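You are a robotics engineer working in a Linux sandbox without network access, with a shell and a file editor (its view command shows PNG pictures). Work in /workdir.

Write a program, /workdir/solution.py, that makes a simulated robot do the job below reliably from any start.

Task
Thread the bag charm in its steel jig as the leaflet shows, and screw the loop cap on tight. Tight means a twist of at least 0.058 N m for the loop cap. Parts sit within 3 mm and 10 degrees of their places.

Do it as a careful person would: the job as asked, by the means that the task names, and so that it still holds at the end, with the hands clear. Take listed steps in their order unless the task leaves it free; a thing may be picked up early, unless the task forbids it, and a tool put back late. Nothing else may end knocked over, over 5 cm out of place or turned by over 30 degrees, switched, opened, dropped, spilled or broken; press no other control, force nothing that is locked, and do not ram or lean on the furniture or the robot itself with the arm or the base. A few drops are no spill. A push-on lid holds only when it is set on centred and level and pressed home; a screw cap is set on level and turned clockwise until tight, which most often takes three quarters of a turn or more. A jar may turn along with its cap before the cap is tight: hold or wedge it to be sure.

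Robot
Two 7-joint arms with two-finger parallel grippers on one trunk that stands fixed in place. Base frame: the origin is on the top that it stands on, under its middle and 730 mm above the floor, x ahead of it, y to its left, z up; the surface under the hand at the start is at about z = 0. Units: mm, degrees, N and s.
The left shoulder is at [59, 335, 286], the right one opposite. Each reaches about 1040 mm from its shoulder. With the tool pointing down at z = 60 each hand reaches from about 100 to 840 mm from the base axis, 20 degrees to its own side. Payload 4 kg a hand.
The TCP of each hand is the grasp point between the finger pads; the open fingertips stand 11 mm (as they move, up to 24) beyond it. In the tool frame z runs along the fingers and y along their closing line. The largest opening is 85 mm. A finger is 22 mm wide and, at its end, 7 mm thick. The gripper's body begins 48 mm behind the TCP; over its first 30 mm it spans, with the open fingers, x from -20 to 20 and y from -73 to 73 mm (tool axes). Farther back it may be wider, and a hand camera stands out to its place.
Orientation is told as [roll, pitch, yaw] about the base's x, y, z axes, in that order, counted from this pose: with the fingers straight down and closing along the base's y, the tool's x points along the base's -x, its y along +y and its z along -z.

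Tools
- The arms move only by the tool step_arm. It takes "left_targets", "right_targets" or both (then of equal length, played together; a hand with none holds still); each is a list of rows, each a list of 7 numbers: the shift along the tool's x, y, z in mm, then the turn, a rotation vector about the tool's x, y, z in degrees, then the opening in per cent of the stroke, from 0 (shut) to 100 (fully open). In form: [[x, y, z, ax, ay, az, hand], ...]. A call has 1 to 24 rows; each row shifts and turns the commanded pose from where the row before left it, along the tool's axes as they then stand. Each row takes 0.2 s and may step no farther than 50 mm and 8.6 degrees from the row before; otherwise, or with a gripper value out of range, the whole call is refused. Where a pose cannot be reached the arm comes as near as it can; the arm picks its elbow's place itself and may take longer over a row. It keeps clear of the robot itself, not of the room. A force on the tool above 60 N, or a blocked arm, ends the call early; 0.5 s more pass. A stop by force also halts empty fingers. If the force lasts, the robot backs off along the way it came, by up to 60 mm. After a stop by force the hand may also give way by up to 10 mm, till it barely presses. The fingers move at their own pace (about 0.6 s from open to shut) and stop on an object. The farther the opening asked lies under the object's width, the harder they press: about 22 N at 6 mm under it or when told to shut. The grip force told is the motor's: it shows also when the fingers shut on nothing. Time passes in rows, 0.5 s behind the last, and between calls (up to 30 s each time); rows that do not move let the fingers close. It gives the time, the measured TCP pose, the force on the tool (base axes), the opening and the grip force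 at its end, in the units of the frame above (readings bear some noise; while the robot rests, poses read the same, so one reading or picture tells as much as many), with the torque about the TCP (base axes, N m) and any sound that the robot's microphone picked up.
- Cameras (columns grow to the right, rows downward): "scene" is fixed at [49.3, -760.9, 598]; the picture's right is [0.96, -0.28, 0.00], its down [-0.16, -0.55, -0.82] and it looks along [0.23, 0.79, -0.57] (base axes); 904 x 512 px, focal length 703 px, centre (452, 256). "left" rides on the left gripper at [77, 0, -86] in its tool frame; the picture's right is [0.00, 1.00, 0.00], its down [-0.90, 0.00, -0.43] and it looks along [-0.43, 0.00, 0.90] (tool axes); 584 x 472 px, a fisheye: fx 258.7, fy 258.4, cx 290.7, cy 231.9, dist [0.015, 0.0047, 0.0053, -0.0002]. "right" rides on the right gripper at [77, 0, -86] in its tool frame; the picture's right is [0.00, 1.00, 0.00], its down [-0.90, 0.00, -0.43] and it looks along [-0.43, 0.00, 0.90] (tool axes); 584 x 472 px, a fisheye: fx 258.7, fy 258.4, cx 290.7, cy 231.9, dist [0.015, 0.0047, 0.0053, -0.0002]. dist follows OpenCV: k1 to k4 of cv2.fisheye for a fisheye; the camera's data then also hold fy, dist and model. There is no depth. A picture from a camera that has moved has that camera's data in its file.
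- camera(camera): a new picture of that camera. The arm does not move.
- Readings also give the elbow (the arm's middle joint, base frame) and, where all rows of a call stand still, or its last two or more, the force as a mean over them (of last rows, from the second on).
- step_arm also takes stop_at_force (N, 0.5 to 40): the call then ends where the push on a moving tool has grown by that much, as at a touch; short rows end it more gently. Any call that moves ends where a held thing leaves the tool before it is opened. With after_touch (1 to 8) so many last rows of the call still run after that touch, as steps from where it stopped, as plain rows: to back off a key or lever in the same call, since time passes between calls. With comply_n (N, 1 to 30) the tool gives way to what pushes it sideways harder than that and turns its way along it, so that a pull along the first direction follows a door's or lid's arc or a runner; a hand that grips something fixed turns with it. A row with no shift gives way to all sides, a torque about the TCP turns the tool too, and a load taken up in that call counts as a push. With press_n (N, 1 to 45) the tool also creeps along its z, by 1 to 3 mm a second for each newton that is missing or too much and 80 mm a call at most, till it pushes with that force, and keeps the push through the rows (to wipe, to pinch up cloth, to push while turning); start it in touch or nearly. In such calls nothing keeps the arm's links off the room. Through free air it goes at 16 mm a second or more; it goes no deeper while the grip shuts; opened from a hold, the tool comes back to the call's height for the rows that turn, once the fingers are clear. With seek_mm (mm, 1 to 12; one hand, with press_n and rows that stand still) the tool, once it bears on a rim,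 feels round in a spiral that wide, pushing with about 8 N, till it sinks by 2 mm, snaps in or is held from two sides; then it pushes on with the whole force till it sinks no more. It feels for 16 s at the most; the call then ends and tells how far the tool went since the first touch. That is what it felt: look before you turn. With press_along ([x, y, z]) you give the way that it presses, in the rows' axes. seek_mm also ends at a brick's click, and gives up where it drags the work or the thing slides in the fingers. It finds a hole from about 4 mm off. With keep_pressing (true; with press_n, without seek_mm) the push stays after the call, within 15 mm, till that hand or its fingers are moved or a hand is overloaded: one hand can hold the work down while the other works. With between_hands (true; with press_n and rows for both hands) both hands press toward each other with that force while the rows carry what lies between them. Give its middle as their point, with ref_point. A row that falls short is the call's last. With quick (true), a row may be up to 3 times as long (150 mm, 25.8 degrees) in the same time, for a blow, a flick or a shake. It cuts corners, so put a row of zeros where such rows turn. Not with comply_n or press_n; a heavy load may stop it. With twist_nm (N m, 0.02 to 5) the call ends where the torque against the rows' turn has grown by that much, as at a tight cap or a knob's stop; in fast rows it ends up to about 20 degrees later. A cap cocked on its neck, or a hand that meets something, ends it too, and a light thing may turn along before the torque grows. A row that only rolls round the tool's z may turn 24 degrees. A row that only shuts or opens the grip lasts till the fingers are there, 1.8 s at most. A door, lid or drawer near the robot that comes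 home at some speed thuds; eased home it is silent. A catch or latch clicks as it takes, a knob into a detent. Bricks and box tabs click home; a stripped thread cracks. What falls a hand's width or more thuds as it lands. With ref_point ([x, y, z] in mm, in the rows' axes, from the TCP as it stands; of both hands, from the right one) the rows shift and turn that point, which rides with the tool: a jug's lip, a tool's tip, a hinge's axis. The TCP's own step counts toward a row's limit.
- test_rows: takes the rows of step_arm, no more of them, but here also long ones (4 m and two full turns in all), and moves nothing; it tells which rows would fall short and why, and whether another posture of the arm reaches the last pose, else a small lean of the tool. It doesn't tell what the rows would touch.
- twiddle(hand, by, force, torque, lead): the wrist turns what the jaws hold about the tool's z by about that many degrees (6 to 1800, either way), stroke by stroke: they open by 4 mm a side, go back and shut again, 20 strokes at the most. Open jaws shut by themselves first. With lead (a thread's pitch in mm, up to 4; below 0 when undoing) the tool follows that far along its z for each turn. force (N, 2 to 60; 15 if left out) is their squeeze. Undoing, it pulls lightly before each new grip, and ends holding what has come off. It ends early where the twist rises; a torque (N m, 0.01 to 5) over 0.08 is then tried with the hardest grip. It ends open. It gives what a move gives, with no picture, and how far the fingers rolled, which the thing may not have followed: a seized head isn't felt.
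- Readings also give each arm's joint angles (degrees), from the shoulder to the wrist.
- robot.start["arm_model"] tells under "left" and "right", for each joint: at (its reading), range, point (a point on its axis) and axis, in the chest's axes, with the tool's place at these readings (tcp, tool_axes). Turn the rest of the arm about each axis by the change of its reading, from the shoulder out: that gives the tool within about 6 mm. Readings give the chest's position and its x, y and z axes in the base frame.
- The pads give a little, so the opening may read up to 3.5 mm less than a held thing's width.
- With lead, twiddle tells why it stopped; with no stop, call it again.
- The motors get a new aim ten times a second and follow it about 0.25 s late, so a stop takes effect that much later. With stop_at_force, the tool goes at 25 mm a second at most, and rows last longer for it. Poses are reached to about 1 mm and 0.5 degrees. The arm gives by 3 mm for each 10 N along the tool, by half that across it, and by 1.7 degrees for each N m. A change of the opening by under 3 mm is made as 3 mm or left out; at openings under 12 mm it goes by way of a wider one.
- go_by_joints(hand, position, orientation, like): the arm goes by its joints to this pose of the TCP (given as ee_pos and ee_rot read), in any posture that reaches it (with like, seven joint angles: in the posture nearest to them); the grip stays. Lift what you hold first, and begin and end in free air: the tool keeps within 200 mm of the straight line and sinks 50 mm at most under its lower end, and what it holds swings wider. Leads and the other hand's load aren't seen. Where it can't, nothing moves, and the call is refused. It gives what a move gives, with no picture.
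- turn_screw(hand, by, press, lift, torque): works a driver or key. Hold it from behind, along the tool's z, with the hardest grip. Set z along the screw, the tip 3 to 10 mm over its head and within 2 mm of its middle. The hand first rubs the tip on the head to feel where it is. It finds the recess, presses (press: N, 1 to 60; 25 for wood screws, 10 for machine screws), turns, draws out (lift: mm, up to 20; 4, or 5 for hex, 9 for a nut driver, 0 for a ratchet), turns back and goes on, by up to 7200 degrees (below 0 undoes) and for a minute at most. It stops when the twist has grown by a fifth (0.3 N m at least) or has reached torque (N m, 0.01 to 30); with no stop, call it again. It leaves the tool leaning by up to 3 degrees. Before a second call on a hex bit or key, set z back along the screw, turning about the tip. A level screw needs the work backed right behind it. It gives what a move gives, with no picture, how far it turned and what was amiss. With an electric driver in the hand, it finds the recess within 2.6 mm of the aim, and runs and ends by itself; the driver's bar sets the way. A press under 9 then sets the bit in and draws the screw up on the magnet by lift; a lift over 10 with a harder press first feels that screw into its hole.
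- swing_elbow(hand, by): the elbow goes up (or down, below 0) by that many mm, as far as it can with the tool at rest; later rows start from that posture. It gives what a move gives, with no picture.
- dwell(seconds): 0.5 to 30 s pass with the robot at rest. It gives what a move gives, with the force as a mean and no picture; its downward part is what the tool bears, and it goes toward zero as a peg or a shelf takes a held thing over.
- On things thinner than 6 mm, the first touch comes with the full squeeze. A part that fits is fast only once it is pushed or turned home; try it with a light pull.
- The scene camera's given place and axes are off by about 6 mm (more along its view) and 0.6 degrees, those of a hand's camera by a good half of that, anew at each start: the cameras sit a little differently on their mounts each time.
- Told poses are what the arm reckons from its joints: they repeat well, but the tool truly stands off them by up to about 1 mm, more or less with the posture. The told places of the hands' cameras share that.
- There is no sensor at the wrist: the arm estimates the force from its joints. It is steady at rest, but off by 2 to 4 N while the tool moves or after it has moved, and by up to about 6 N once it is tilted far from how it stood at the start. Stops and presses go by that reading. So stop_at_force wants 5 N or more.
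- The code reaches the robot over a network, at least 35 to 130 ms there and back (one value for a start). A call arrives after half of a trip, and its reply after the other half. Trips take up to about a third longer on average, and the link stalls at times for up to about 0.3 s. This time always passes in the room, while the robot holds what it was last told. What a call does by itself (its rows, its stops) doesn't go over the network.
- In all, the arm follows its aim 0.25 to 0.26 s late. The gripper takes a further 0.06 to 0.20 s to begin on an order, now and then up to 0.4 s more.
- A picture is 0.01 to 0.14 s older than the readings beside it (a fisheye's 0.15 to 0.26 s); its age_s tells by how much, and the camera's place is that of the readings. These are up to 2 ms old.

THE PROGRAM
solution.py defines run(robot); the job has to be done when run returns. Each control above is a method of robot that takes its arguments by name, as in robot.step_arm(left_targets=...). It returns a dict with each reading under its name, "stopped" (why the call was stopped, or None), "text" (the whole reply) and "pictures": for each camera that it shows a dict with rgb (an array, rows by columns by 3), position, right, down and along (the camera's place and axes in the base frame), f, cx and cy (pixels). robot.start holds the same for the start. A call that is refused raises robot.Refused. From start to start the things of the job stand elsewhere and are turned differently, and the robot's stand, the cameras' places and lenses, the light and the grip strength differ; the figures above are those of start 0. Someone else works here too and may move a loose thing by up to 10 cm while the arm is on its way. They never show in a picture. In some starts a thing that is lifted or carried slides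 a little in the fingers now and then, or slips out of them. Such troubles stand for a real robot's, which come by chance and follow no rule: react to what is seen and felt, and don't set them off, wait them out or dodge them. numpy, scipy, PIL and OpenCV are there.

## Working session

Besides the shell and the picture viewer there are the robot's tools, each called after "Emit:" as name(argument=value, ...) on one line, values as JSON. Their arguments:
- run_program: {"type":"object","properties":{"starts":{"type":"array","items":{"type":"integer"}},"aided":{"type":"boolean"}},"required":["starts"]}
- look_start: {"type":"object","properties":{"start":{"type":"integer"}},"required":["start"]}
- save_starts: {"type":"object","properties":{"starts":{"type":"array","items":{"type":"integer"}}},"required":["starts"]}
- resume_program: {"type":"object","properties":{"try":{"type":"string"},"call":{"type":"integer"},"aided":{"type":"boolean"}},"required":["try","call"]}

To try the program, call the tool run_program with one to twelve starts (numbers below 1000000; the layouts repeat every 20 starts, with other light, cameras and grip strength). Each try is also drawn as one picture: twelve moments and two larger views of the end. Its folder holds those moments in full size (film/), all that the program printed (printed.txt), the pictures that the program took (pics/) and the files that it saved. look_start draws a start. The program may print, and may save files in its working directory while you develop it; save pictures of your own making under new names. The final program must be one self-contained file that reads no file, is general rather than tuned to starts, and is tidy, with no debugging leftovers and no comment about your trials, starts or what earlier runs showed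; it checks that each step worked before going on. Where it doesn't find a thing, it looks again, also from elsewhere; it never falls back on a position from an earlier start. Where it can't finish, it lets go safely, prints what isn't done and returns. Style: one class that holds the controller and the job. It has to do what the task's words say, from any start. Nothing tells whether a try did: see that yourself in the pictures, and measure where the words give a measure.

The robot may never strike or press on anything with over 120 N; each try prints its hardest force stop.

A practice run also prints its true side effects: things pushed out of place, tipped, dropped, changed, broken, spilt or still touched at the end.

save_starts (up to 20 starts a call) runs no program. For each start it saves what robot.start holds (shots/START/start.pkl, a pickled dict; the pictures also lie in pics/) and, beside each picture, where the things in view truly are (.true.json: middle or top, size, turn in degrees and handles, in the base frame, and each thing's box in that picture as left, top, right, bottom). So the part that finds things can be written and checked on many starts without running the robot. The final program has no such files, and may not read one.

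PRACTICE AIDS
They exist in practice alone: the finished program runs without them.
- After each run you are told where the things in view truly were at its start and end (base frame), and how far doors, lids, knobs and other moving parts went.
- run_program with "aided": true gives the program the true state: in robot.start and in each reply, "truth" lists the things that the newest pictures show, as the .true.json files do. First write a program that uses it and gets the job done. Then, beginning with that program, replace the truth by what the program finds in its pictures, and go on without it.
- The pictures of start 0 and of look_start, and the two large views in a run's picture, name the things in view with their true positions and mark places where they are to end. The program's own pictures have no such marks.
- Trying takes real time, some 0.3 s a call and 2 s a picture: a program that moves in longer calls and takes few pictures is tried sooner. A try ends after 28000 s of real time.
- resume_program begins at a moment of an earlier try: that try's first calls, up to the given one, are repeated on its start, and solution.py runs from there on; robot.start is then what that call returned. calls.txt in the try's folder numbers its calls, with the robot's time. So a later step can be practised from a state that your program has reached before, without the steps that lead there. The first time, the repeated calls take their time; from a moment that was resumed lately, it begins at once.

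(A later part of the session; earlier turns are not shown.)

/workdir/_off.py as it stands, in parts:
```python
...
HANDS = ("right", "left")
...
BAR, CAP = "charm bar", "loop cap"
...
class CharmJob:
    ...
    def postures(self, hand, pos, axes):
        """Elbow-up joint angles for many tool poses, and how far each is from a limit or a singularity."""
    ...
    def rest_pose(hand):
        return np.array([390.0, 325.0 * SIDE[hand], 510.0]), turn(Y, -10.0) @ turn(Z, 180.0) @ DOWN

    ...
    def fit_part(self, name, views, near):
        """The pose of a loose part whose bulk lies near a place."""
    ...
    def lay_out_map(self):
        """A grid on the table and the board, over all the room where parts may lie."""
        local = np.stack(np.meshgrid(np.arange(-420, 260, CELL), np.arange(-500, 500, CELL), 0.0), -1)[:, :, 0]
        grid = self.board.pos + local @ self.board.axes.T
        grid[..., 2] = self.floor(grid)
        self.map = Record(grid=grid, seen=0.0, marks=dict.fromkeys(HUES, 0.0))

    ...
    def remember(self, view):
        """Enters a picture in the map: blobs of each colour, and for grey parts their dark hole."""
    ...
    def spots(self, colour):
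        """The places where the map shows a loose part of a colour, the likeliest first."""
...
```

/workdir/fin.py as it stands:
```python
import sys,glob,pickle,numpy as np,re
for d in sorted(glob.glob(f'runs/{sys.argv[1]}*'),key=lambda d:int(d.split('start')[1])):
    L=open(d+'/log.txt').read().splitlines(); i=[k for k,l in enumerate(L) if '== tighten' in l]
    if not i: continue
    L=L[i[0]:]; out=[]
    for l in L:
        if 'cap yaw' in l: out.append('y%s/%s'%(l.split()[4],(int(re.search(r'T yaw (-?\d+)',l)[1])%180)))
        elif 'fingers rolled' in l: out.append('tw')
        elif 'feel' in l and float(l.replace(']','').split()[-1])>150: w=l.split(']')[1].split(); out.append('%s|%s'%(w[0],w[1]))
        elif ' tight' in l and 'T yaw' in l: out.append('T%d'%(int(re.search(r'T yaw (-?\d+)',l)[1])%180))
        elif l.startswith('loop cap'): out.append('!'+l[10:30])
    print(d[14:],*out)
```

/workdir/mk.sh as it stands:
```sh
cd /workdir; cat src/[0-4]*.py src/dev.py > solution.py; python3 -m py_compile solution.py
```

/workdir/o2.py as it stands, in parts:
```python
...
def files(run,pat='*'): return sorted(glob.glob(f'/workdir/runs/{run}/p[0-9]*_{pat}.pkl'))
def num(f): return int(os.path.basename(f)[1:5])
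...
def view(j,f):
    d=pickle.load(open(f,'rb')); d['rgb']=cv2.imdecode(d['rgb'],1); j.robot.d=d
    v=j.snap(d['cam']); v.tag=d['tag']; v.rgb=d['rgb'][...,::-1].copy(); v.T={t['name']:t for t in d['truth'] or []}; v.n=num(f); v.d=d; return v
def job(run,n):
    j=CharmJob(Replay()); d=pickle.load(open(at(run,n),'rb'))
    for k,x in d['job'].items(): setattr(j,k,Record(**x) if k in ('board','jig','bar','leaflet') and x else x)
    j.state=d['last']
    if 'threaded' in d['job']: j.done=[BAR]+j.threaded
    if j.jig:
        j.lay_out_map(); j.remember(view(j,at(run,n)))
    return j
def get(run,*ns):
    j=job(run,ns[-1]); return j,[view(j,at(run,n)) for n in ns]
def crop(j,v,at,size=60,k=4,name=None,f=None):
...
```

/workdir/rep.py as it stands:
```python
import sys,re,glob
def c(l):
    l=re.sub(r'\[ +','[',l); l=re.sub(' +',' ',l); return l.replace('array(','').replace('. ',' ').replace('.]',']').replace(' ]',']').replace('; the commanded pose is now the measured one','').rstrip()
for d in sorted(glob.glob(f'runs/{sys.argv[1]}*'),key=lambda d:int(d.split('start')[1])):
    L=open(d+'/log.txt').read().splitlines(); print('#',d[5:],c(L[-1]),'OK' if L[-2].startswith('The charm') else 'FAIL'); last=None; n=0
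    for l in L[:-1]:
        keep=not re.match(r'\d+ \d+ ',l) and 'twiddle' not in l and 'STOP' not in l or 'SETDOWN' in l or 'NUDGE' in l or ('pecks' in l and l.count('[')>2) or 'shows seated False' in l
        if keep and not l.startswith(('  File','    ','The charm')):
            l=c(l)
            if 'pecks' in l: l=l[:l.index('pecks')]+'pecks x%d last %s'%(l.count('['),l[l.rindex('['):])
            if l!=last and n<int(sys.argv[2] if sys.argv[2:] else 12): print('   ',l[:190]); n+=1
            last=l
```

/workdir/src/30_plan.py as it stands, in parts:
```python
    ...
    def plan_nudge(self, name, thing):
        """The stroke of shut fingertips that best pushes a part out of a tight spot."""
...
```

View /workdir/runs/035_start46/film.png

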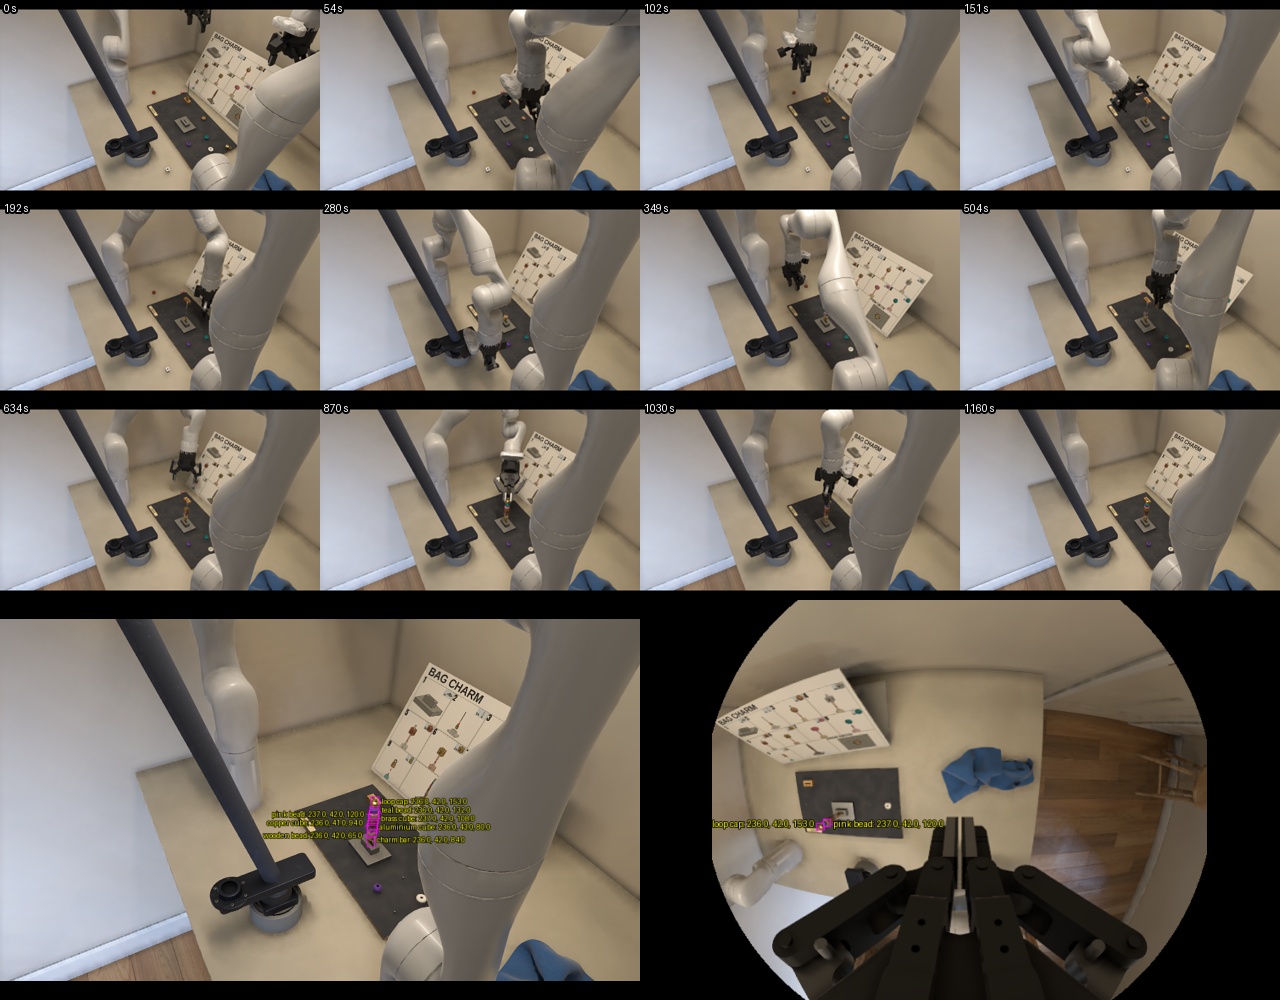

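```bash
cd /workdir && sh mk.sh && df -h . | tail -1 && du -sh runs
```

```text
/dev/vda        252G  6.2G   75G   8% /
4.7G	runs
```

Emit:
run_program(starts=[52,53,54,55,56,57,58,59,60,62,63,66], aided=true)

```text
start 52: the program ran to its end; ended at 1774 s after 625 calls; force stops 0; side effects: none; picture: runs/036_start52/film.png
truly, at the start (base frame, mm): charm bar middle [328.0, 216.0, 72.0], turned -90.0 degrees; wooden bead middle [221.0, -150.0, 8.0], turned 11.0 degrees; aluminium cube middle [156.0, 116.0, 16.0], turned -170.0 degrees; copper cube middle [223.0, -97.0, 16.0], turned -98.0 degrees; brass cube middle [315.0, 18.0, 16.0], turned -179.0 degrees; pink bead middle [156.0, 215.0, 14.0], turned 16.0 degrees; teal bead middle [216.0, 246.0, 17.0], turned -56.0 degrees; loop cap middle [325.0, -115.0, 7.0], turned 12.0 degrees; leaflet middle [502.0, 134.0, 133.0], turned -96.0 degrees; beading jig middle [236.0, 91.0, 23.0], turned -90.0 degrees; black work board middle [256.0, 91.0, 12.0], turned -90.0 degrees; white bead middle [256.0, -64.0, 14.0], turned -90.0 degrees; purple bead middle [194.0, -4.0, 17.0], turned -90.0 degrees
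truly, at the end (base frame, mm): charm bar middle [236.0, 91.0, 84.0], turned -90.0 degrees; wooden bead middle [235.0, 91.0, 65.0], turned 20.0 degrees; aluminium cube middle [236.0, 92.0, 80.0], turned 180.0 degrees; copper cube middle [236.0, 91.0, 94.0], turned -180.0 degrees; brass cube middle [236.0, 91.0, 108.0], turned 0.0 degrees; pink bead middle [236.0, 91.0, 120.0], turned -168.0 degrees; teal bead middle [236.0, 91.0, 132.0], turned -157.0 degrees; loop cap middle [273.0, 93.0, 15.0], turned -171.0 degrees

start 53: the program ran to its end; ended at 1131 s after 484 calls; force stops 0; side effects: none; picture: runs/036_start53/film.png
truly, at the start (base frame, mm): charm bar middle [378.0, 66.0, 72.0], turned -90.0 degrees; wooden bead middle [362.0, 178.0, 8.0], turned -64.0 degrees; aluminium cube middle [281.0, 149.0, 7.0], turned 35.0 degrees; copper cube middle [170.0, -158.0, 7.0], turned 2.0 degrees; brass cube middle [348.0, -145.0, 16.0], turned 74.0 degrees; pink bead middle [424.0, -242.0, 9.0], turned -68.0 degrees; teal bead middle [344.0, 43.0, 17.0], turned -158.0 degrees; loop cap middle [199.0, 106.0, 16.0], turned -139.0 degrees; leaflet middle [580.0, -74.0, 133.0], turned -90.0 degrees; white bead middle [306.0, -214.0, 14.0], turned -90.0 degrees; beading jig middle [286.0, -59.0, 23.0], turned -90.0 degrees; purple bead middle [244.0, -154.0, 17.0], turned -90.0 degrees; black work board middle [306.0, -59.0, 12.0], turned -90.0 degrees
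truly, at the end (base frame, mm): charm bar middle [285.0, -60.0, 84.0], turned -92.0 degrees; wooden bead middle [285.0, -59.0, 65.0], turned -61.0 degrees; aluminium cube middle [285.0, -60.0, 80.0], turned -90.0 degrees; copper cube middle [285.0, -60.0, 94.0], turned -91.0 degrees; brass cube middle [285.0, -60.0, 108.0], turned -1.0 degrees; pink bead middle [285.0, -60.0, 120.0], turned -37.0 degrees; teal bead middle [285.0, -60.0, 132.0], turned 178.0 degrees; loop cap middle [285.0, -60.0, 153.0], turned 92.0 degrees

start 54: the program ran to its end; ended at 1142 s after 480 calls; force stops 0; side effects: none; picture: runs/036_start54/film.png
truly, at the start (base frame, mm): charm bar middle [278.0, 166.0, 72.0], turned -90.0 degrees; wooden bead middle [297.0, -93.0, 17.0], turned 140.0 degrees; aluminium cube middle [52.0, 112.0, 7.0], turned 73.0 degrees; copper cube middle [315.0, 53.0, 16.0], turned -158.0 degrees; brass cube middle [311.0, 155.0, 16.0], turned 136.0 degrees; pink bead middle [103.0, -9.0, 14.0], turned -109.0 degrees; teal bead middle [218.0, -55.0, 17.0], turned -130.0 degrees; loop cap middle [337.0, 214.0, 7.0], turned 10.0 degrees; leaflet middle [466.0, 88.0, 133.0], turned -91.0 degrees; beading jig middle [186.0, 41.0, 23.0], turned -90.0 degrees; black work board middle [206.0, 41.0, 12.0], turned -90.0 degrees; white bead middle [206.0, -114.0, 14.0], turned -90.0 degrees; purple bead middle [144.0, -54.0, 17.0], turned -90.0 degrees
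truly, at the end (base frame, mm): charm bar middle [186.0, 41.0, 84.0], turned -91.0 degrees; wooden bead middle [185.0, 42.0, 65.0], turned 34.0 degrees; aluminium cube middle [185.0, 42.0, 80.0], turned -1.0 degrees; copper cube middle [185.0, 42.0, 94.0], turned -91.0 degrees; brass cube middle [185.0, 42.0, 108.0], turned -1.0 degrees; pink bead middle [185.0, 42.0, 120.0], turned -172.0 degrees; teal bead middle [185.0, 42.0, 132.0], turned -155.0 degrees; loop cap middle [185.0, 41.0, 153.0], turned -89.0 degrees

start 55: the program ran to its end; ended at 1347 s after 563 calls; force stops 0; side effects: none; picture: runs/036_start55/film.png
truly, at the start (base frame, mm): charm bar middle [328.0, 66.0, 72.0], turned -90.0 degrees; wooden bead middle [106.0, -179.0, 8.0], turned 72.0 degrees; aluminium cube middle [329.0, -78.0, 16.0], turned -171.0 degrees; copper cube middle [226.0, 117.0, 16.0], turned 151.0 degrees; brass cube middle [188.0, 67.0, 16.0], turned 88.0 degrees; pink bead middle [147.0, 190.0, 5.0], turned -32.0 degrees; teal bead middle [275.0, -142.0, 17.0], turned 46.0 degrees; loop cap middle [184.0, -19.0, 16.0], turned -95.0 degrees; leaflet middle [499.0, -86.0, 133.0], turned -94.0 degrees; black work board middle [256.0, -59.0, 12.0], turned -90.0 degrees; beading jig middle [236.0, -59.0, 23.0], turned -90.0 degrees; white bead middle [256.0, -214.0, 14.0], turned -90.0 degrees; purple bead middle [194.0, -154.0, 17.0], turned -90.0 degrees
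truly, at the end (base frame, mm): charm bar middle [237.0, -60.0, 84.0], turned -90.0 degrees; wooden bead middle [236.0, -60.0, 65.0], turned -20.0 degrees; aluminium cube middle [236.0, -60.0, 80.0], turned 90.0 degrees; copper cube middle [237.0, -60.0, 94.0], turned 0.0 degrees; brass cube middle [237.0, -60.0, 108.0], turned 10.0 degrees; pink bead middle [237.0, -60.0, 120.0], turned -52.0 degrees; teal bead middle [237.0, -60.0, 132.0], turned 83.0 degrees; loop cap middle [237.0, -60.0, 153.0], turned -88.0 degrees

start 56: the program ran to its end; ended at 1055 s after 416 calls; force stops 0; side effects: none; picture: runs/036_start56/film.png
truly, at the start (base frame, mm): charm bar middle [328.0, 116.0, 72.0], turned -90.0 degrees; wooden bead middle [225.0, -275.0, 8.0], turned -145.0 degrees; aluminium cube middle [215.0, 244.0, 7.0], turned -165.0 degrees; copper cube middle [356.0, 165.0, 16.0], turned -39.0 degrees; brass cube middle [293.0, -145.0, 16.0], turned 2.0 degrees; pink bead middle [126.0, 207.0, 5.0], turned -73.0 degrees; teal bead middle [291.0, -242.0, 8.0], turned 32.0 degrees; loop cap middle [177.0, -213.0, 7.0], turned -149.0 degrees; leaflet middle [513.0, -39.0, 133.0], turned -90.0 degrees; white bead middle [256.0, -164.0, 14.0], turned -90.0 degrees; purple bead middle [194.0, -104.0, 17.0], turned -90.0 degrees; beading jig middle [236.0, -9.0, 23.0], turned -90.0 degrees; black work board middle [256.0, -9.0, 12.0], turned -90.0 degrees; blue cloth middle [351.0, -468.0, 16.0], its own corners [[398.0, -569.0, 5.0], [346.0, -472.0, 1.0], [260.0, -358.0, 1.0], [418.0, -488.0, 1.0]], 26% lying open
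truly, at the end (base frame, mm): charm bar middle [236.0, -10.0, 84.0], turned -90.0 degrees; wooden bead middle [235.0, -10.0, 65.0], turned -159.0 degrees; aluminium cube middle [236.0, -11.0, 80.0], turned 180.0 degrees; copper cube middle [235.0, -10.0, 94.0], turned 90.0 degrees; brass cube middle [236.0, -10.0, 108.0], turned 180.0 degrees; pink bead middle [236.0, -10.0, 120.0], turned 98.0 degrees; teal bead middle [236.0, -10.0, 132.0], turned 179.0 degrees; loop cap middle [236.0, -10.0, 153.0], turned -88.0 degrees

start 57: the program ran to its end; ended at 964 s after 395 calls; force stops 0; side effects: none; picture: runs/036_start57/film.png
truly, at the start (base frame, mm): charm bar middle [378.0, 166.0, 72.0], turned -90.0 degrees; wooden bead middle [158.0, -184.0, 8.0], turned -137.0 degrees; aluminium cube middle [103.0, 146.0, 7.0], turned -85.0 degrees; copper cube middle [351.0, -56.0, 16.0], turned 99.0 degrees; brass cube middle [326.0, -235.0, 7.0], turned 159.0 degrees; pink bead middle [214.0, 28.0, 14.0], turned -141.0 degrees; teal bead middle [107.0, 107.0, 8.0], turned 88.0 degrees; loop cap middle [172.0, 125.0, 7.0], turned 174.0 degrees; leaflet middle [566.0, 27.0, 133.0], turned -91.0 degrees; white bead middle [306.0, -114.0, 14.0], turned -90.0 degrees; purple bead middle [244.0, -54.0, 17.0], turned -90.0 degrees; beading jig middle [286.0, 41.0, 23.0], turned -90.0 degrees; black work board middle [306.0, 41.0, 12.0], turned -90.0 degrees; blue cloth middle [401.0, -418.0, 16.0], its own corners [[448.0, -519.0, 5.0], [396.0, -422.0, 1.0], [310.0, -308.0, 1.0], [468.0, -438.0, 1.0]], 26% lying open
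truly, at the end (base frame, mm): charm bar middle [285.0, 42.0, 84.0], turned -92.0 degrees; wooden bead middle [286.0, 42.0, 65.0], turned -41.0 degrees; aluminium cube middle [286.0, 42.0, 80.0], turned 178.0 degrees; copper cube middle [286.0, 42.0, 94.0], turned 88.0 degrees; brass cube middle [286.0, 42.0, 108.0], turned -92.0 degrees; pink bead middle [286.0, 42.0, 120.0], turned 52.0 degrees; teal bead middle [286.0, 42.0, 132.0], turned -36.0 degrees; loop cap middle [285.0, 42.0, 153.0], turned -87.0 degrees

start 58: the program ran to its end; ended at 999 s after 413 calls; force stops 0; side effects: none; picture: runs/036_start58/film.png
truly, at the start (base frame, mm): charm bar middle [328.0, 66.0, 72.0], turned -90.0 degrees; wooden bead middle [128.0, 62.0, 8.0], turned -48.0 degrees; aluminium cube middle [99.0, -29.0, 7.0], turned -59.0 degrees; copper cube middle [386.0, 190.0, 7.0], turned 55.0 degrees; brass cube middle [348.0, -53.0, 16.0], turned -38.0 degrees; pink bead middle [260.0, 8.0, 14.0], turned 37.0 degrees; teal bead middle [162.0, -91.0, 17.0], turned 117.0 degrees; loop cap middle [107.0, -181.0, 7.0], turned 60.0 degrees; leaflet middle [524.0, -81.0, 133.0], turned -92.0 degrees; white bead middle [256.0, -214.0, 14.0], turned -90.0 degrees; purple bead middle [194.0, -154.0, 17.0], turned -90.0 degrees; beading jig middle [236.0, -59.0, 23.0], turned -90.0 degrees; blue cloth middle [351.0, -519.0, 16.0], its own corners [[398.0, -619.0, 5.0], [346.0, -522.0, 1.0], [260.0, -408.0, 1.0], [418.0, -538.0, 1.0]], 26% lying open; black work board middle [256.0, -59.0, 12.0], turned -90.0 degrees
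truly, at the end (base frame, mm): charm bar middle [236.0, -60.0, 84.0], turned -90.0 degrees; wooden bead middle [235.0, -59.0, 65.0], turned -141.0 degrees; aluminium cube middle [236.0, -59.0, 80.0], turned -180.0 degrees; copper cube middle [236.0, -60.0, 94.0], turned -91.0 degrees; brass cube middle [236.0, -60.0, 108.0], turned 90.0 degrees; pink bead middle [236.0, -59.0, 120.0], turned -28.0 degrees; teal bead middle [237.0, -60.0, 132.0], turned 6.0 degrees; loop cap middle [236.0, -60.0, 153.0], turned -88.0 degrees

start 59: the program ran to its end; ended at 1215 s after 491 calls; force stops 0; side effects: none; picture: runs/036_start59/film.png
truly, at the start (base frame, mm): charm bar middle [378.0, 166.0, 72.0], turned -90.0 degrees; wooden bead middle [170.0, -50.0, 8.0], turned -173.0 degrees; aluminium cube middle [291.0, -83.0, 16.0], turned -91.0 degrees; copper cube middle [440.0, 121.0, 7.0], turned 173.0 degrees; brass cube middle [338.0, -105.0, 16.0], turned 150.0 degrees; pink bead middle [359.0, 328.0, 5.0], turned 18.0 degrees; teal bead middle [211.0, 209.0, 17.0], turned 160.0 degrees; loop cap middle [244.0, 110.0, 16.0], turned 49.0 degrees; leaflet middle [572.0, 59.0, 133.0], turned -88.0 degrees; white bead middle [306.0, -114.0, 14.0], turned -90.0 degrees; purple bead middle [244.0, -54.0, 17.0], turned -90.0 degrees; beading jig middle [286.0, 41.0, 23.0], turned -90.0 degrees; black work board middle [306.0, 41.0, 12.0], turned -90.0 degrees; blue cloth middle [401.0, -418.0, 16.0], its own corners [[448.0, -519.0, 5.0], [396.0, -422.0, 1.0], [310.0, -308.0, 1.0], [468.0, -438.0, 1.0]], 26% lying open
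truly, at the end (base frame, mm): charm bar middle [286.0, 42.0, 84.0], turned -90.0 degrees; wooden bead middle [286.0, 41.0, 65.0], turned -122.0 degrees; aluminium cube middle [286.0, 42.0, 80.0], turned 0.0 degrees; copper cube middle [286.0, 42.0, 94.0], turned -89.0 degrees; brass cube middle [286.0, 42.0, 108.0], turned 90.0 degrees; pink bead middle [286.0, 42.0, 120.0], turned -38.0 degrees; teal bead middle [286.0, 42.0, 132.0], turned 180.0 degrees; loop cap middle [286.0, 42.0, 153.0], turned -88.0 degrees

start 60: the program ran to its end; ended at 1086 s after 444 calls; force stops 0; side effects: none; picture: runs/036_start60/film.png
truly, at the start (base frame, mm): charm bar middle [428.0, 116.0, 72.0], turned -90.0 degrees; wooden bead middle [361.0, -302.0, 8.0], turned -68.0 degrees; aluminium cube middle [227.0, 44.0, 7.0], turned -106.0 degrees; copper cube middle [184.0, 20.0, 7.0], turned -119.0 degrees; brass cube middle [168.0, -154.0, 7.0], turned -13.0 degrees; pink bead middle [413.0, 10.0, 14.0], turned -158.0 degrees; teal bead middle [202.0, -85.0, 8.0], turned -151.0 degrees; loop cap middle [294.0, 60.0, 16.0], turned 34.0 degrees; leaflet middle [618.0, -32.0, 133.0], turned -91.0 degrees; blue cloth middle [451.0, -468.0, 16.0], its own corners [[498.0, -569.0, 5.0], [446.0, -472.0, 1.0], [360.0, -358.0, 1.0], [518.0, -488.0, 1.0]], 26% lying open; beading jig middle [336.0, -9.0, 23.0], turned -90.0 degrees; black work board middle [356.0, -9.0, 12.0], turned -90.0 degrees; white bead middle [356.0, -164.0, 14.0], turned -90.0 degrees; purple bead middle [294.0, -104.0, 17.0], turned -90.0 degrees
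truly, at the end (base frame, mm): charm bar middle [336.0, -10.0, 84.0], turned -92.0 degrees; wooden bead middle [336.0, -9.0, 65.0], turned 13.0 degrees; aluminium cube middle [337.0, -9.0, 80.0], turned 88.0 degrees; copper cube middle [336.0, -9.0, 94.0], turned 88.0 degrees; brass cube middle [336.0, -10.0, 108.0], turned 178.0 degrees; pink bead middle [336.0, -10.0, 120.0], turned -52.0 degrees; teal bead middle [336.0, -10.0, 132.0], turned -163.0 degrees; loop cap middle [336.0, -10.0, 153.0], turned -86.0 degrees

start 62: the program ran to its end; ended at 959 s after 405 calls; force stops 0; side effects: none; picture: runs/036_start62/film.png
truly, at the start (base frame, mm): charm bar middle [378.0, 216.0, 72.0], turned -90.0 degrees; wooden bead middle [280.0, -140.0, 9.0], turned -177.0 degrees; aluminium cube middle [293.0, 353.0, 7.0], turned -4.0 degrees; copper cube middle [178.0, -59.0, 7.0], turned -75.0 degrees; brass cube middle [113.0, 96.0, 7.0], turned -15.0 degrees; pink bead middle [251.0, 373.0, 5.0], turned -9.0 degrees; teal bead middle [281.0, 268.0, 17.0], turned -80.0 degrees; loop cap middle [363.0, 100.0, 16.0], turned 104.0 degrees; leaflet middle [570.0, 65.0, 133.0], turned -88.0 degrees; beading jig middle [286.0, 91.0, 23.0], turned -90.0 degrees; black work board middle [306.0, 91.0, 12.0], turned -90.0 degrees; white bead middle [306.0, -64.0, 14.0], turned -90.0 degrees; purple bead middle [244.0, -4.0, 17.0], turned -90.0 degrees
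truly, at the end (base frame, mm): charm bar middle [286.0, 92.0, 84.0], turned -91.0 degrees; wooden bead middle [285.0, 91.0, 65.0], turned -110.0 degrees; aluminium cube middle [285.0, 91.0, 80.0], turned -90.0 degrees; copper cube middle [285.0, 91.0, 94.0], turned 0.0 degrees; brass cube middle [285.0, 91.0, 108.0], turned -1.0 degrees; pink bead middle [285.0, 91.0, 120.0], turned -178.0 degrees; teal bead middle [285.0, 91.0, 132.0], turned -107.0 degrees; loop cap middle [286.0, 92.0, 153.0], turned 92.0 degrees

start 63: the program ran to its end; ended at 1224 s after 489 calls; force stops 0; side effects: none; picture: runs/036_start63/film.png
truly, at the start (base frame, mm): charm bar middle [428.0, 116.0, 72.0], turned -90.0 degrees; wooden bead middle [173.0, -9.0, 8.0], turned 91.0 degrees; aluminium cube middle [298.0, -209.0, 7.0], turned -114.0 degrees; copper cube middle [107.0, -132.0, 7.0], turned -104.0 degrees; brass cube middle [201.0, 71.0, 7.0], turned 153.0 degrees; pink bead middle [393.0, -193.0, 14.0], turned 89.0 degrees; teal bead middle [270.0, 229.0, 8.0], turned -62.0 degrees; loop cap middle [441.0, 63.0, 16.0], turned -165.0 degrees; leaflet middle [609.0, 8.0, 133.0], turned -96.0 degrees; white bead middle [356.0, -164.0, 14.0], turned -90.0 degrees; beading jig middle [336.0, -9.0, 23.0], turned -90.0 degrees; purple bead middle [294.0, -104.0, 17.0], turned -90.0 degrees; black work board middle [356.0, -9.0, 12.0], turned -90.0 degrees; blue cloth middle [451.0, -468.0, 16.0], its own corners [[498.0, -569.0, 5.0], [446.0, -472.0, 1.0], [360.0, -358.0, 1.0], [518.0, -488.0, 1.0]], 26% lying open
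truly, at the end (base frame, mm): charm bar middle [336.0, -10.0, 84.0], turned -90.0 degrees; wooden bead middle [336.0, -10.0, 65.0], turned 102.0 degrees; aluminium cube middle [336.0, -10.0, 80.0], turned 0.0 degrees; copper cube middle [336.0, -10.0, 94.0], turned 0.0 degrees; brass cube middle [336.0, -10.0, 108.0], turned -90.0 degrees; pink bead middle [336.0, -10.0, 120.0], turned -89.0 degrees; teal bead middle [336.0, -10.0, 132.0], turned 148.0 degrees; loop cap middle [336.0, -10.0, 153.0], turned -87.0 degrees

start 66: the program ran to its end; ended at 1195 s after 464 calls; force stops 0; side effects: none; picture: runs/036_start66/film.png
truly, at the start (base frame, mm): charm bar middle [328.0, 166.0, 72.0], turned -90.0 degrees; wooden bead middle [329.0, 34.0, 17.0], turned -129.0 degrees; aluminium cube middle [67.0, -112.0, 7.0], turned -9.0 degrees; copper cube middle [220.0, 305.0, 7.0], turned -71.0 degrees; brass cube middle [78.0, 85.0, 7.0], turned -148.0 degrees; pink bead middle [347.0, 237.0, 10.0], turned -159.0 degrees; teal bead middle [276.0, -59.0, 17.0], turned -151.0 degrees; loop cap middle [324.0, -139.0, 16.0], turned 31.0 degrees; leaflet middle [509.0, 88.0, 133.0], turned -86.0 degrees; white bead middle [256.0, -114.0, 14.0], turned -90.0 degrees; purple bead middle [194.0, -54.0, 17.0], turned -90.0 degrees; beading jig middle [236.0, 41.0, 23.0], turned -90.0 degrees; black work board middle [256.0, 41.0, 12.0], turned -90.0 degrees; blue cloth middle [351.0, -418.0, 16.0], its own corners [[398.0, -519.0, 5.0], [346.0, -422.0, 1.0], [260.0, -308.0, 1.0], [418.0, -438.0, 1.0]], 26% lying open
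truly, at the end (base frame, mm): charm bar middle [236.0, 42.0, 84.0], turned -92.0 degrees; wooden bead middle [236.0, 41.0, 65.0], turned -139.0 degrees; aluminium cube middle [236.0, 42.0, 80.0], turned 177.0 degrees; copper cube middle [236.0, 41.0, 94.0], turned -3.0 degrees; brass cube middle [236.0, 42.0, 108.0], turned -2.0 degrees; pink bead middle [236.0, 42.0, 120.0], turned -46.0 degrees; teal bead middle [236.0, 42.0, 132.0], turned 8.0 degrees; loop cap middle [236.0, 42.0, 153.0], turned -77.0 degrees
```

```bash
cd /workdir; python3 rep.py 036 14; python3 fin.py 036; sed -n '/== loop cap/,$p' runs/036_start52/log.txt | cut -c1-260 | head -50
```

```text
# 036_start52 624 1774 END cpu 142 FAIL
     HEARD 301 thud
    loop cap: the part has slipped from the fingers
     REFUSED 349 stand 120 column 22 79 other 89 left [66 44 -1 102 28 58 30] [79 52 0 79 30 102 -154]
     HEARD 351 thud
    loop cap: the part has slipped from the fingers
    459 1200 NUDGE [273.7 75.4 18.3] ([273., 87., 15]), 'T yaw -171 tilt 112')
    481 1273 NUDGE [273.9 82.3 18.4] ([273., 88., 15]), 'T yaw -171 tilt 112')
    502 1322 NUDGE [273.6 83.3 18.3] ([273., 93., 15]), 'T yaw -171 tilt 112')
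    loop cap: there is no room for the fingers
    Not done: the loop cap is nowhere to be seen In place: charm bar, wooden bead, aluminium cube, copper cube, brass cube, pink bead, teal bead.
# 036_start53 484 1131 END cpu 69 OK
    118 283 SETDOWN ([280., 198., 7]), 'T yaw -90 tilt 90') [0.1 -0 -1]
    165 378 pecks x4 last [0.4 0.9 -10.5]
    361 773 SETDOWN ([210., 199., 7]), 'T yaw -92 tilt 0') [-0.1 0 -1]
# 036_start54 480 1142 END cpu 66 OK
     HEARD 153 thud
    copper cube: the part has slipped from the fingers
     SLOW 361 234 deg 15.6 s cpu 0.1 stand 167 column 79 132 other 134 right [59 50 1 89 -51 27 -94] [46 60 0 59 -37 108 142]
# 036_start55 563 1347 END cpu 88 OK
    212 497 SETDOWN ([231., 54., 16]), 'T yaw 91 tilt 0') [-0.1 -0.1 -1]
    244 563 SETDOWN ([233., 53., 16]), 'T yaw 176 tilt 90') [-0.1 0 -1]
    319 729 pecks x5 last [-1.7 0.9 -10.9]
    433 963 SETDOWN ([93., -127., 7]), 'T yaw 90 tilt 90') [0.1 -0 -1]
# 036_start56 415 1055 END cpu 64 OK
     REFUSED 310 stand 62 column 62 79 other 180 left [87 41 3 113 99 11 57] [31 23 0 110 0 47 91]
# 036_start57 395 964 END cpu 58 OK
     SLOW 300 74 deg 7.3 s cpu 0.0 stand 137 column 79 121 other 171 right [71 12 -2 122 -17 17 26] [18 28 0 108 -67 66 -48]
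# 036_start58 413 999 END cpu 55 OK
# 036_start59 490 1215 END cpu 73 OK
    copper cube: the part has slipped from the fingers
    359 833 SETDOWN ([278., 151., 16]), 'T yaw -60 tilt 90') [-0.1 -0.1 -1]
     REFUSED 382 stand 50 column 231 79 other 225 left [85 43 2 136 63 45 3] [3 23 0 114 -48 67 134]
# 036_start60 444 1086 END cpu 64 OK
    313 708 SETDOWN ([329., 101., 16]), 'T yaw -60 tilt 90') [-0.1 -0.1 -1]
# 036_start62 405 959 END cpu 56 OK
     SLOW 301 112 deg 8.7 s cpu 0.1 stand 156 column 103 79 other 84 left [22 45 -1 98 -20 62 -26] [72 47 0 78 45 97 -138]
# 036_start63 488 1224 END cpu 72 OK
    aluminium cube: something is in the way of the fingers
    169 436 SETDOWN ([188., -149., 7]), 'T yaw -1 tilt 90') [0.1 0.1 -1]
     REFUSED 382 stand 298 column 404 79 other 312 left [18 37 -1 122 -82 25 -45] [12 49 0 84 -51 86 139]
# 036_start66 464 1195 END cpu 67 OK
     SLOW 235 128 deg 9.7 s cpu 0.0 stand 175 column 218 79 other 180 left [-25 38 0 130 -54 51 -14] [54 22 0 102 -9 59 115]
    loop cap: the part has slipped from the fingers
53 T147 tw y-54/134 y-43/134 -0.06|3.9 0.13|4.4 T92 y83/92
54 T153 tw y-41/140 y127/140 0.18|4.0 0.29|4.4 T91 y-90/91 y-89/91
55 T145 tw y-54/126 y-49/126 0.06|4.1 0.13|4.1 T92 y75/92
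56 T148 tw y-51/133 y132/133 0.02|4.0 0.17|4.4 T92 y-71/92
57 T153 tw y-39/145 y-34/145 0.11|4.0 0.31|4.8 T93 y-83/93
58 T146 tw y-46/134 y-27/134 0.07|3.9 0.2|3.9 T92 y-135/92
59 T157 tw y-36/149 y-28/149 0.14|4.1 0.28|4.3 T92 y98/92
60 T149 tw y135/134 y137/134 0.18|3.9 0.25|4.8 T94 y78/94
62 T151 tw y-26/141 y138/141 0.13|4.0 0.2|4.4 T92 y101/92
63 T149 tw y130/135 y-45/135 0.09|3.8 0.27|4.5 T93 y104/93
66 T158 tw y-31/156 y-26/156 0.13|3.9 0.25|6.4 T103 y-80/103
277 637 == loop cap
288 668   fit loop cap [282, 285, 288] [ 323.7 -108.3    7. ] m 1.92 tilt 90 yaw 12 err [-0.1  0.8  0. ] T yaw 12 tilt 90
288 668   fit brass cube [282, 285, 288] [ 325.1 -108.3   12. ] m 1.02 tilt 54 yaw -59 err [  89.1 -199.3  -96. ] T yaw 0 tilt 0
288 668   shows locate True col 0.86 
288 668   plan 11.1 right seat [ 8.2  0.  21.2] z [-0.1  0.7 -0.7] gap 30.0 0.3s
290 674   plan 11.1 right seat [ 8.2  0.  21.2] z [-0.1  0.7 -0.7] gap 30.0 0.5s
295 682   hover [ 323.7 -108.4    7. ] m 1.77 tilt 90 yaw 12 err [-0.1  0.8  0. ] T yaw 12 tilt 90
   STOP 301 go_by_joints stopped (right hand): the held thing left the tool; the commanded pose is now the measured one
   HEARD 301 thud
301 697   pecks
loop cap: the part has slipped from the fingers
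340 810   fit loop cap [332, 336, 340] [319.1  42.1  16. ] m 2.32 tilt 90 yaw 153 err [0.4 0.7 0. ] T yaw 153 tilt 90
340 810   fit brass cube [332, 336, 340] [319.6  42.8  16. ] m 1.14 tilt 90 yaw -29 err [ 83.6 -48.2 -92. ] T yaw 0 tilt 0
340 810   shows locate True col 0.82 
340 810   plan 6.4 left seat [ 5.7  0.  20.7] z [ 0.2  0.4 -0.9] gap 30.0 0.6s
341 816   plan 5.9 left seat [ 5.7  0.  20.7] z [ 0.2  0.4 -0.9] gap 30.0 0.3s
345 823   hover [319.6  43.4  16. ] m 2.21 tilt 90 yaw 153 err [0.9 2.1 0. ] T yaw 153 tilt 90
   REFUSED 349 stand 120 column 22 79 other 89 left [ 66.  44.  -1. 102.  28.  58.  30.] [  79.   52.    0.   79.   30.  102. -154.]
   STOP 351 go_by_joints stopped (left hand): the held thing left the tool; the commanded pose is now the measured one
   HEARD 351 thud
351 836   pecks
loop cap: the part has slipped from the fingers
447 1169   fit loop cap [439, 444, 447] [273.7  75.4  18.3] m 1.98 tilt 112 yaw -178 err [1.1 0.9 1.1] T yaw -173 tilt 112
447 1169   fit brass cube [439, 444, 447] [273.9  76.1  16. ] m 1.21 tilt 180 yaw 0 err [ 37.9 -14.9 -92. ] T yaw 0 tilt 0
447 1169   shows locate True col 0.72 
447 1169   plan inf 0.4s
449 1177   plan inf 0.4s
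459 1200   NUDGE [273.7  75.4  18.3] (array([273.,  87.,  15.]), 'T yaw -171 tilt 112')
470 1244   fit loop cap [463, 467, 470] [273.9  82.3  18.4] m 1.78 tilt 110 yaw -178 err [0.7 1.  1.4] T yaw -171 tilt 112
470 1244   fit brass cube [463, 467, 470] [273.2  82.8  18.6] m 1.22 tilt 98 yaw -162 err [ 37.2  -8.2 -89.4] T yaw 0 tilt 0
470 1244   shows locate True col 0.69 
470 1244   plan inf 0.6s
471 1250   plan inf 0.4s
481 1273   NUDGE [273.9  82.3  18.4] (array([273.,  88.,  15.]), 'T yaw -171 tilt 112')
491 1294   fit loop cap [484, 488, 491] [273.6  83.3  18.3] m 1.76 tilt 111 yaw 164 err [0.3 0.8 1.1] T yaw -171 tilt 112
491 1294   fit brass cube [484, 488, 491] [273.5  83.5  18. ] m 1.31 tilt 75 yaw 170 err [ 37.5  -7.5 -90. ] T yaw 0 tilt 0
491 1294   shows locate True col 0.62 
491 1294   plan inf 0.4s
492 1299   plan inf 0.4s
502 1322   NUDGE [273.6  83.3  18.3] (array([273.,  93.,  15.]), 'T yaw -171 tilt 112')
514 1369   fit loop cap [506, 510, 514] [274.3  87.7  19. ] m 1.53 tilt 111 yaw -177 err [1.  0.2 1.8] T yaw -171 tilt 112
514 1369   fit brass cube [506, 510, 514] [272.8  87.9  18. ] m 1.17 tilt 109 yaw -142 err [ 36.8  -3.1 -90. ] T yaw 0 tilt 0
514 1369   shows locate True col 0.44 
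514 1369   plan inf 0.5s
516 1377   plan inf 0.4s
loop cap: there is no room for the fingers
Not done: the loop cap is nowhere to be seen. In place: charm bar, wooden bead, aluminium cube, copper cube, brass cube, pink bead, teal bead.
624 1774 END cpu 142
```

```bash
cd /workdir && cat > t1.py <<'E'
from o2 import *
ims=[]
for ns in ((439,444,447),(506,510,514)):
    j,V=get('036_start52',*ns)
    ims.append(np.hstack([crop(j,v,(273,82,18),110,4) for v in V]))
cv2.imwrite('/tmp/a.png',np.vstack(ims))
E
python3 t1.py; ls runs/036_start52 | grep '^p0[3-6]' | sed 's/.pkl//' | tr '\n' ' '
```

```text
p0305_look_around p0308_look_around p0311_look_around p0314_look_around p0318_look_around p0321_look_around p0325_look_around p0328_look_around p0332_look_closely p0336_look_closely p0340_look_closely p0345_pick p0357_look_around p0360_look_around p0363_look_around p0366_look_around p0371_look_around p0374_look_around p0378_look_around p0381_look_around p0385_look_around p0388_look_around p0391_look_around p0394_look_around p0398_look_around p0401_look_around p0405_look_around p0408_look_around p0412_look_around p0415_look_around p0418_look_around p0421_look_around p0425_look_around p0428_look_around p0432_look_around p0435_look_around p0439_look_closely p0444_look_closely p0447_look_closely p0459_note_place p0463_look_closely p0467_look_closely p0470_look_closely p0481_note_place p0484_look_closely p0488_look_closely p0491_look_closely p0502_note_place p0506_look_closely p0510_look_closely p0514_look_closely p0519_look_around p0522_look_around p0525_look_around p0528_look_around p0532_look_around p0535_look_around p0539_look_around p0542_look_around p0546_look_around p0549_look_around p0552_look_around p0555_look_around p0559_look_around p0562_look_around p0566_look_around p0569_look_around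 p0573_look_around p0576_look_around p0579_look_around p0582_look_around p0586_look_around p0589_look_around p0593_look_around p0596_look_around p0600_look_around p0603_look_around p0606_look_around p0609_look_around p0613_look_around p0616_look_around p0620_look_around p0623_look_around 
```

View /tmp/a.png

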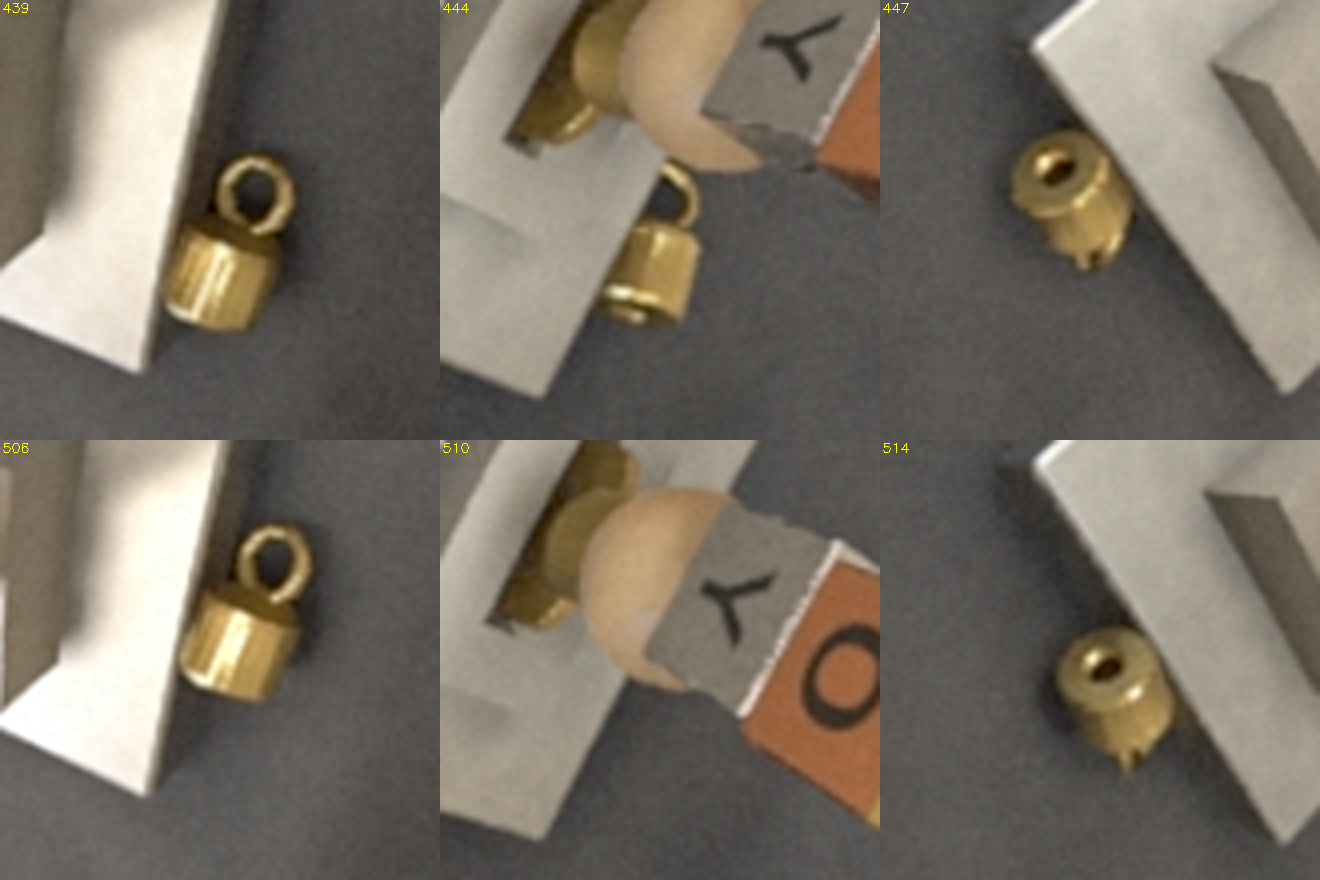

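```bash
cd /workdir && sed -n '450,459p;472,481p' runs/036_start52/calls.txt | tr '\n' ';'; cat > t1.py <<'E'
from o2 import *
for ns,p in (((439,444,447),(273,75,18)),((463,467,470),(273,82,18)),((506,510,514),(273,87,18))):
    j,V=get('036_start52',*ns)
    f=j.fit_part(CAP,V,np.array(p,float)); print(f.pos,f.axes[:,2])
    for h in HANDS:
        pos,axes=j.rest_pose(h); j.state[h+'_joint angles']=j.postures(h,pos,axes)[0][0]; j.state[h+'_ee_pos']=pos
    s=j.plan_nudge(CAP,f); print(s.cost,*( (s.hand,s.pos+24*s.axes[:,2],s.axes[:,2],s.axes[:,1],s.way) if np.isfinite(s.cost) else ()))
j=job('036_start52',381); j.lay_out_map()
for f in files('036_start52'):
    if 357<=num(f)<=381: j.remember(view(j,f))
print([(s.pos,round(s.mark,2)) for s in j.spots('brass')[:6]])
m=(j.map.marks['brass']/(j.map.seen+.05))**2
cv2.imwrite('/tmp/a.png',cv2.resize(np.uint8(np.clip(m[170:330,130:290]*300,0,255)),None,fx=4,fy=4,interpolation=0))
E
python3 t1.py
```

```text
450 1180.1 s step_arm;451 1186.7 s go_by_joints;452 1187.7 s step_arm;453 1189.4 s step_arm;454 1193.8 s step_arm;455 1195.1 s step_arm;456 1197.5 s go_by_joints;457 1198.9 s step_arm;458 1200.0 s dwell;459 1200.0 s camera;472 1252.8 s step_arm;473 1259.1 s go_by_joints;474 1260.0 s step_arm;475 1261.8 s step_arm;476 1266.1 s step_arm;477 1267.5 s step_arm;478 1270.1 s go_by_joints;479 1271.8 s step_arm;480 1272.9 s dwell;481 1272.9 s camera;[274.12  75.36  18.52] [ 0.02  0.92 -0.38]
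-2.4910603209835798 left [267.97  54.95  27.94] [ 0.11  0.41 -0.91] [0.23 0.88 0.42] [ 9.84 36.71  0.  ]
[274.09  82.16  18.23] [ 0.01  0.93 -0.36]
15.54409913925688 left [274.12  60.96  27.35] [ 0.    0.42 -0.91] [0.   0.91 0.42] [ 0. 38.  0.]
[274.46  88.12  18.58] [ 0.02  0.93 -0.36]
inf
[(array([274.24,  75.12,  17.  ]), np.float64(0.09))]
```

View /tmp/a.png

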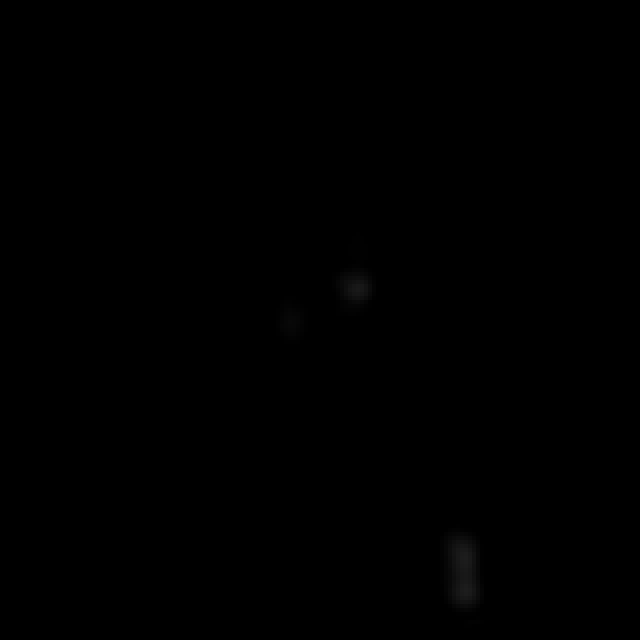

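```bash
cd /workdir && cat > t1.py <<'E'
from o2 import *
j=job('036_start52',381); ims=[]
for lo,hi,p in ((357,381,(274,75,20)),(519,542,(274,88,20)),(305,328,(319,42,20))):
  row=[]
  for f in files('036_start52'):
    if lo<=num(f)<=hi:
        j.lay_out_map(); v=view(j,f); j.remember(v)
        k=np.unravel_index(np.linalg.norm((j.map.grid-p)[...,:2],axis=-1).argmin(),j.map.seen.shape)
        print(v.n,v.eye,'w %.2f'%j.map.seen[k],'m %.2f'%(j.map.marks['brass'][k]/(j.map.seen[k]+1e-9))**2)
        row.append(crop(j,v,p,56,3))
  ims.append(np.hstack(row))
cv2.imwrite('/tmp/a.png',np.vstack(ims))
E
python3 t1.py
```

```text
357 [ 306.4 -109.3  320.3] w 0.16 m 0.89
360 [ 217.2 -149.1  250.1] w 0.00 m 0.00
363 [205.2  90.6 230. ] w 1.00 m 0.47
366 [106.5 -58.6 309.6] w 0.14 m 0.76
371 [305.9 291.7 321.1] w 0.12 m 0.66
374 [267.5 324.9 245.7] w 0.00 m 0.00
378 [206.1  90.7 230.9] w 1.00 m 0.00
381 [131.5 181.6 303.7] w 0.20 m 0.24
519 [ 306.  -109.   320.1] w 0.15 m 0.89
522 [ 216.5 -149.   249.9] w 0.00 m 0.00
525 [205.5  90.7 230.2] w 1.00 m 0.00
528 [106.4 -59.3 309.6] w 0.13 m 0.72
532 [306.1 291.4 321.1] w 0.14 m 0.72
535 [268.  325.4 245.6] w 0.00 m 0.00
539 [206.2  90.2 231.1] w 1.00 m 0.00
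542 [131.2 180.2 304. ] w 0.22 m 0.83
305 [ 306.3 -108.8  319.3] w 0.22 m 0.96
308 [ 216.8 -149.3  250.2] w 0.00 m 0.00
311 [205.7  91.3 230.5] w 0.00 m 0.00
314 [106.4 -58.7 309.6] w 0.12 m 0.89
318 [305.4 291.1 321.4] w 0.09 m 0.55
321 [267.9 325.  245.3] w 0.00 m 0.00
325 [206.2  91.  230.9] w 0.72 m 0.76
328 [131.1 180.9 304.1] w 0.12 m 0.19
```

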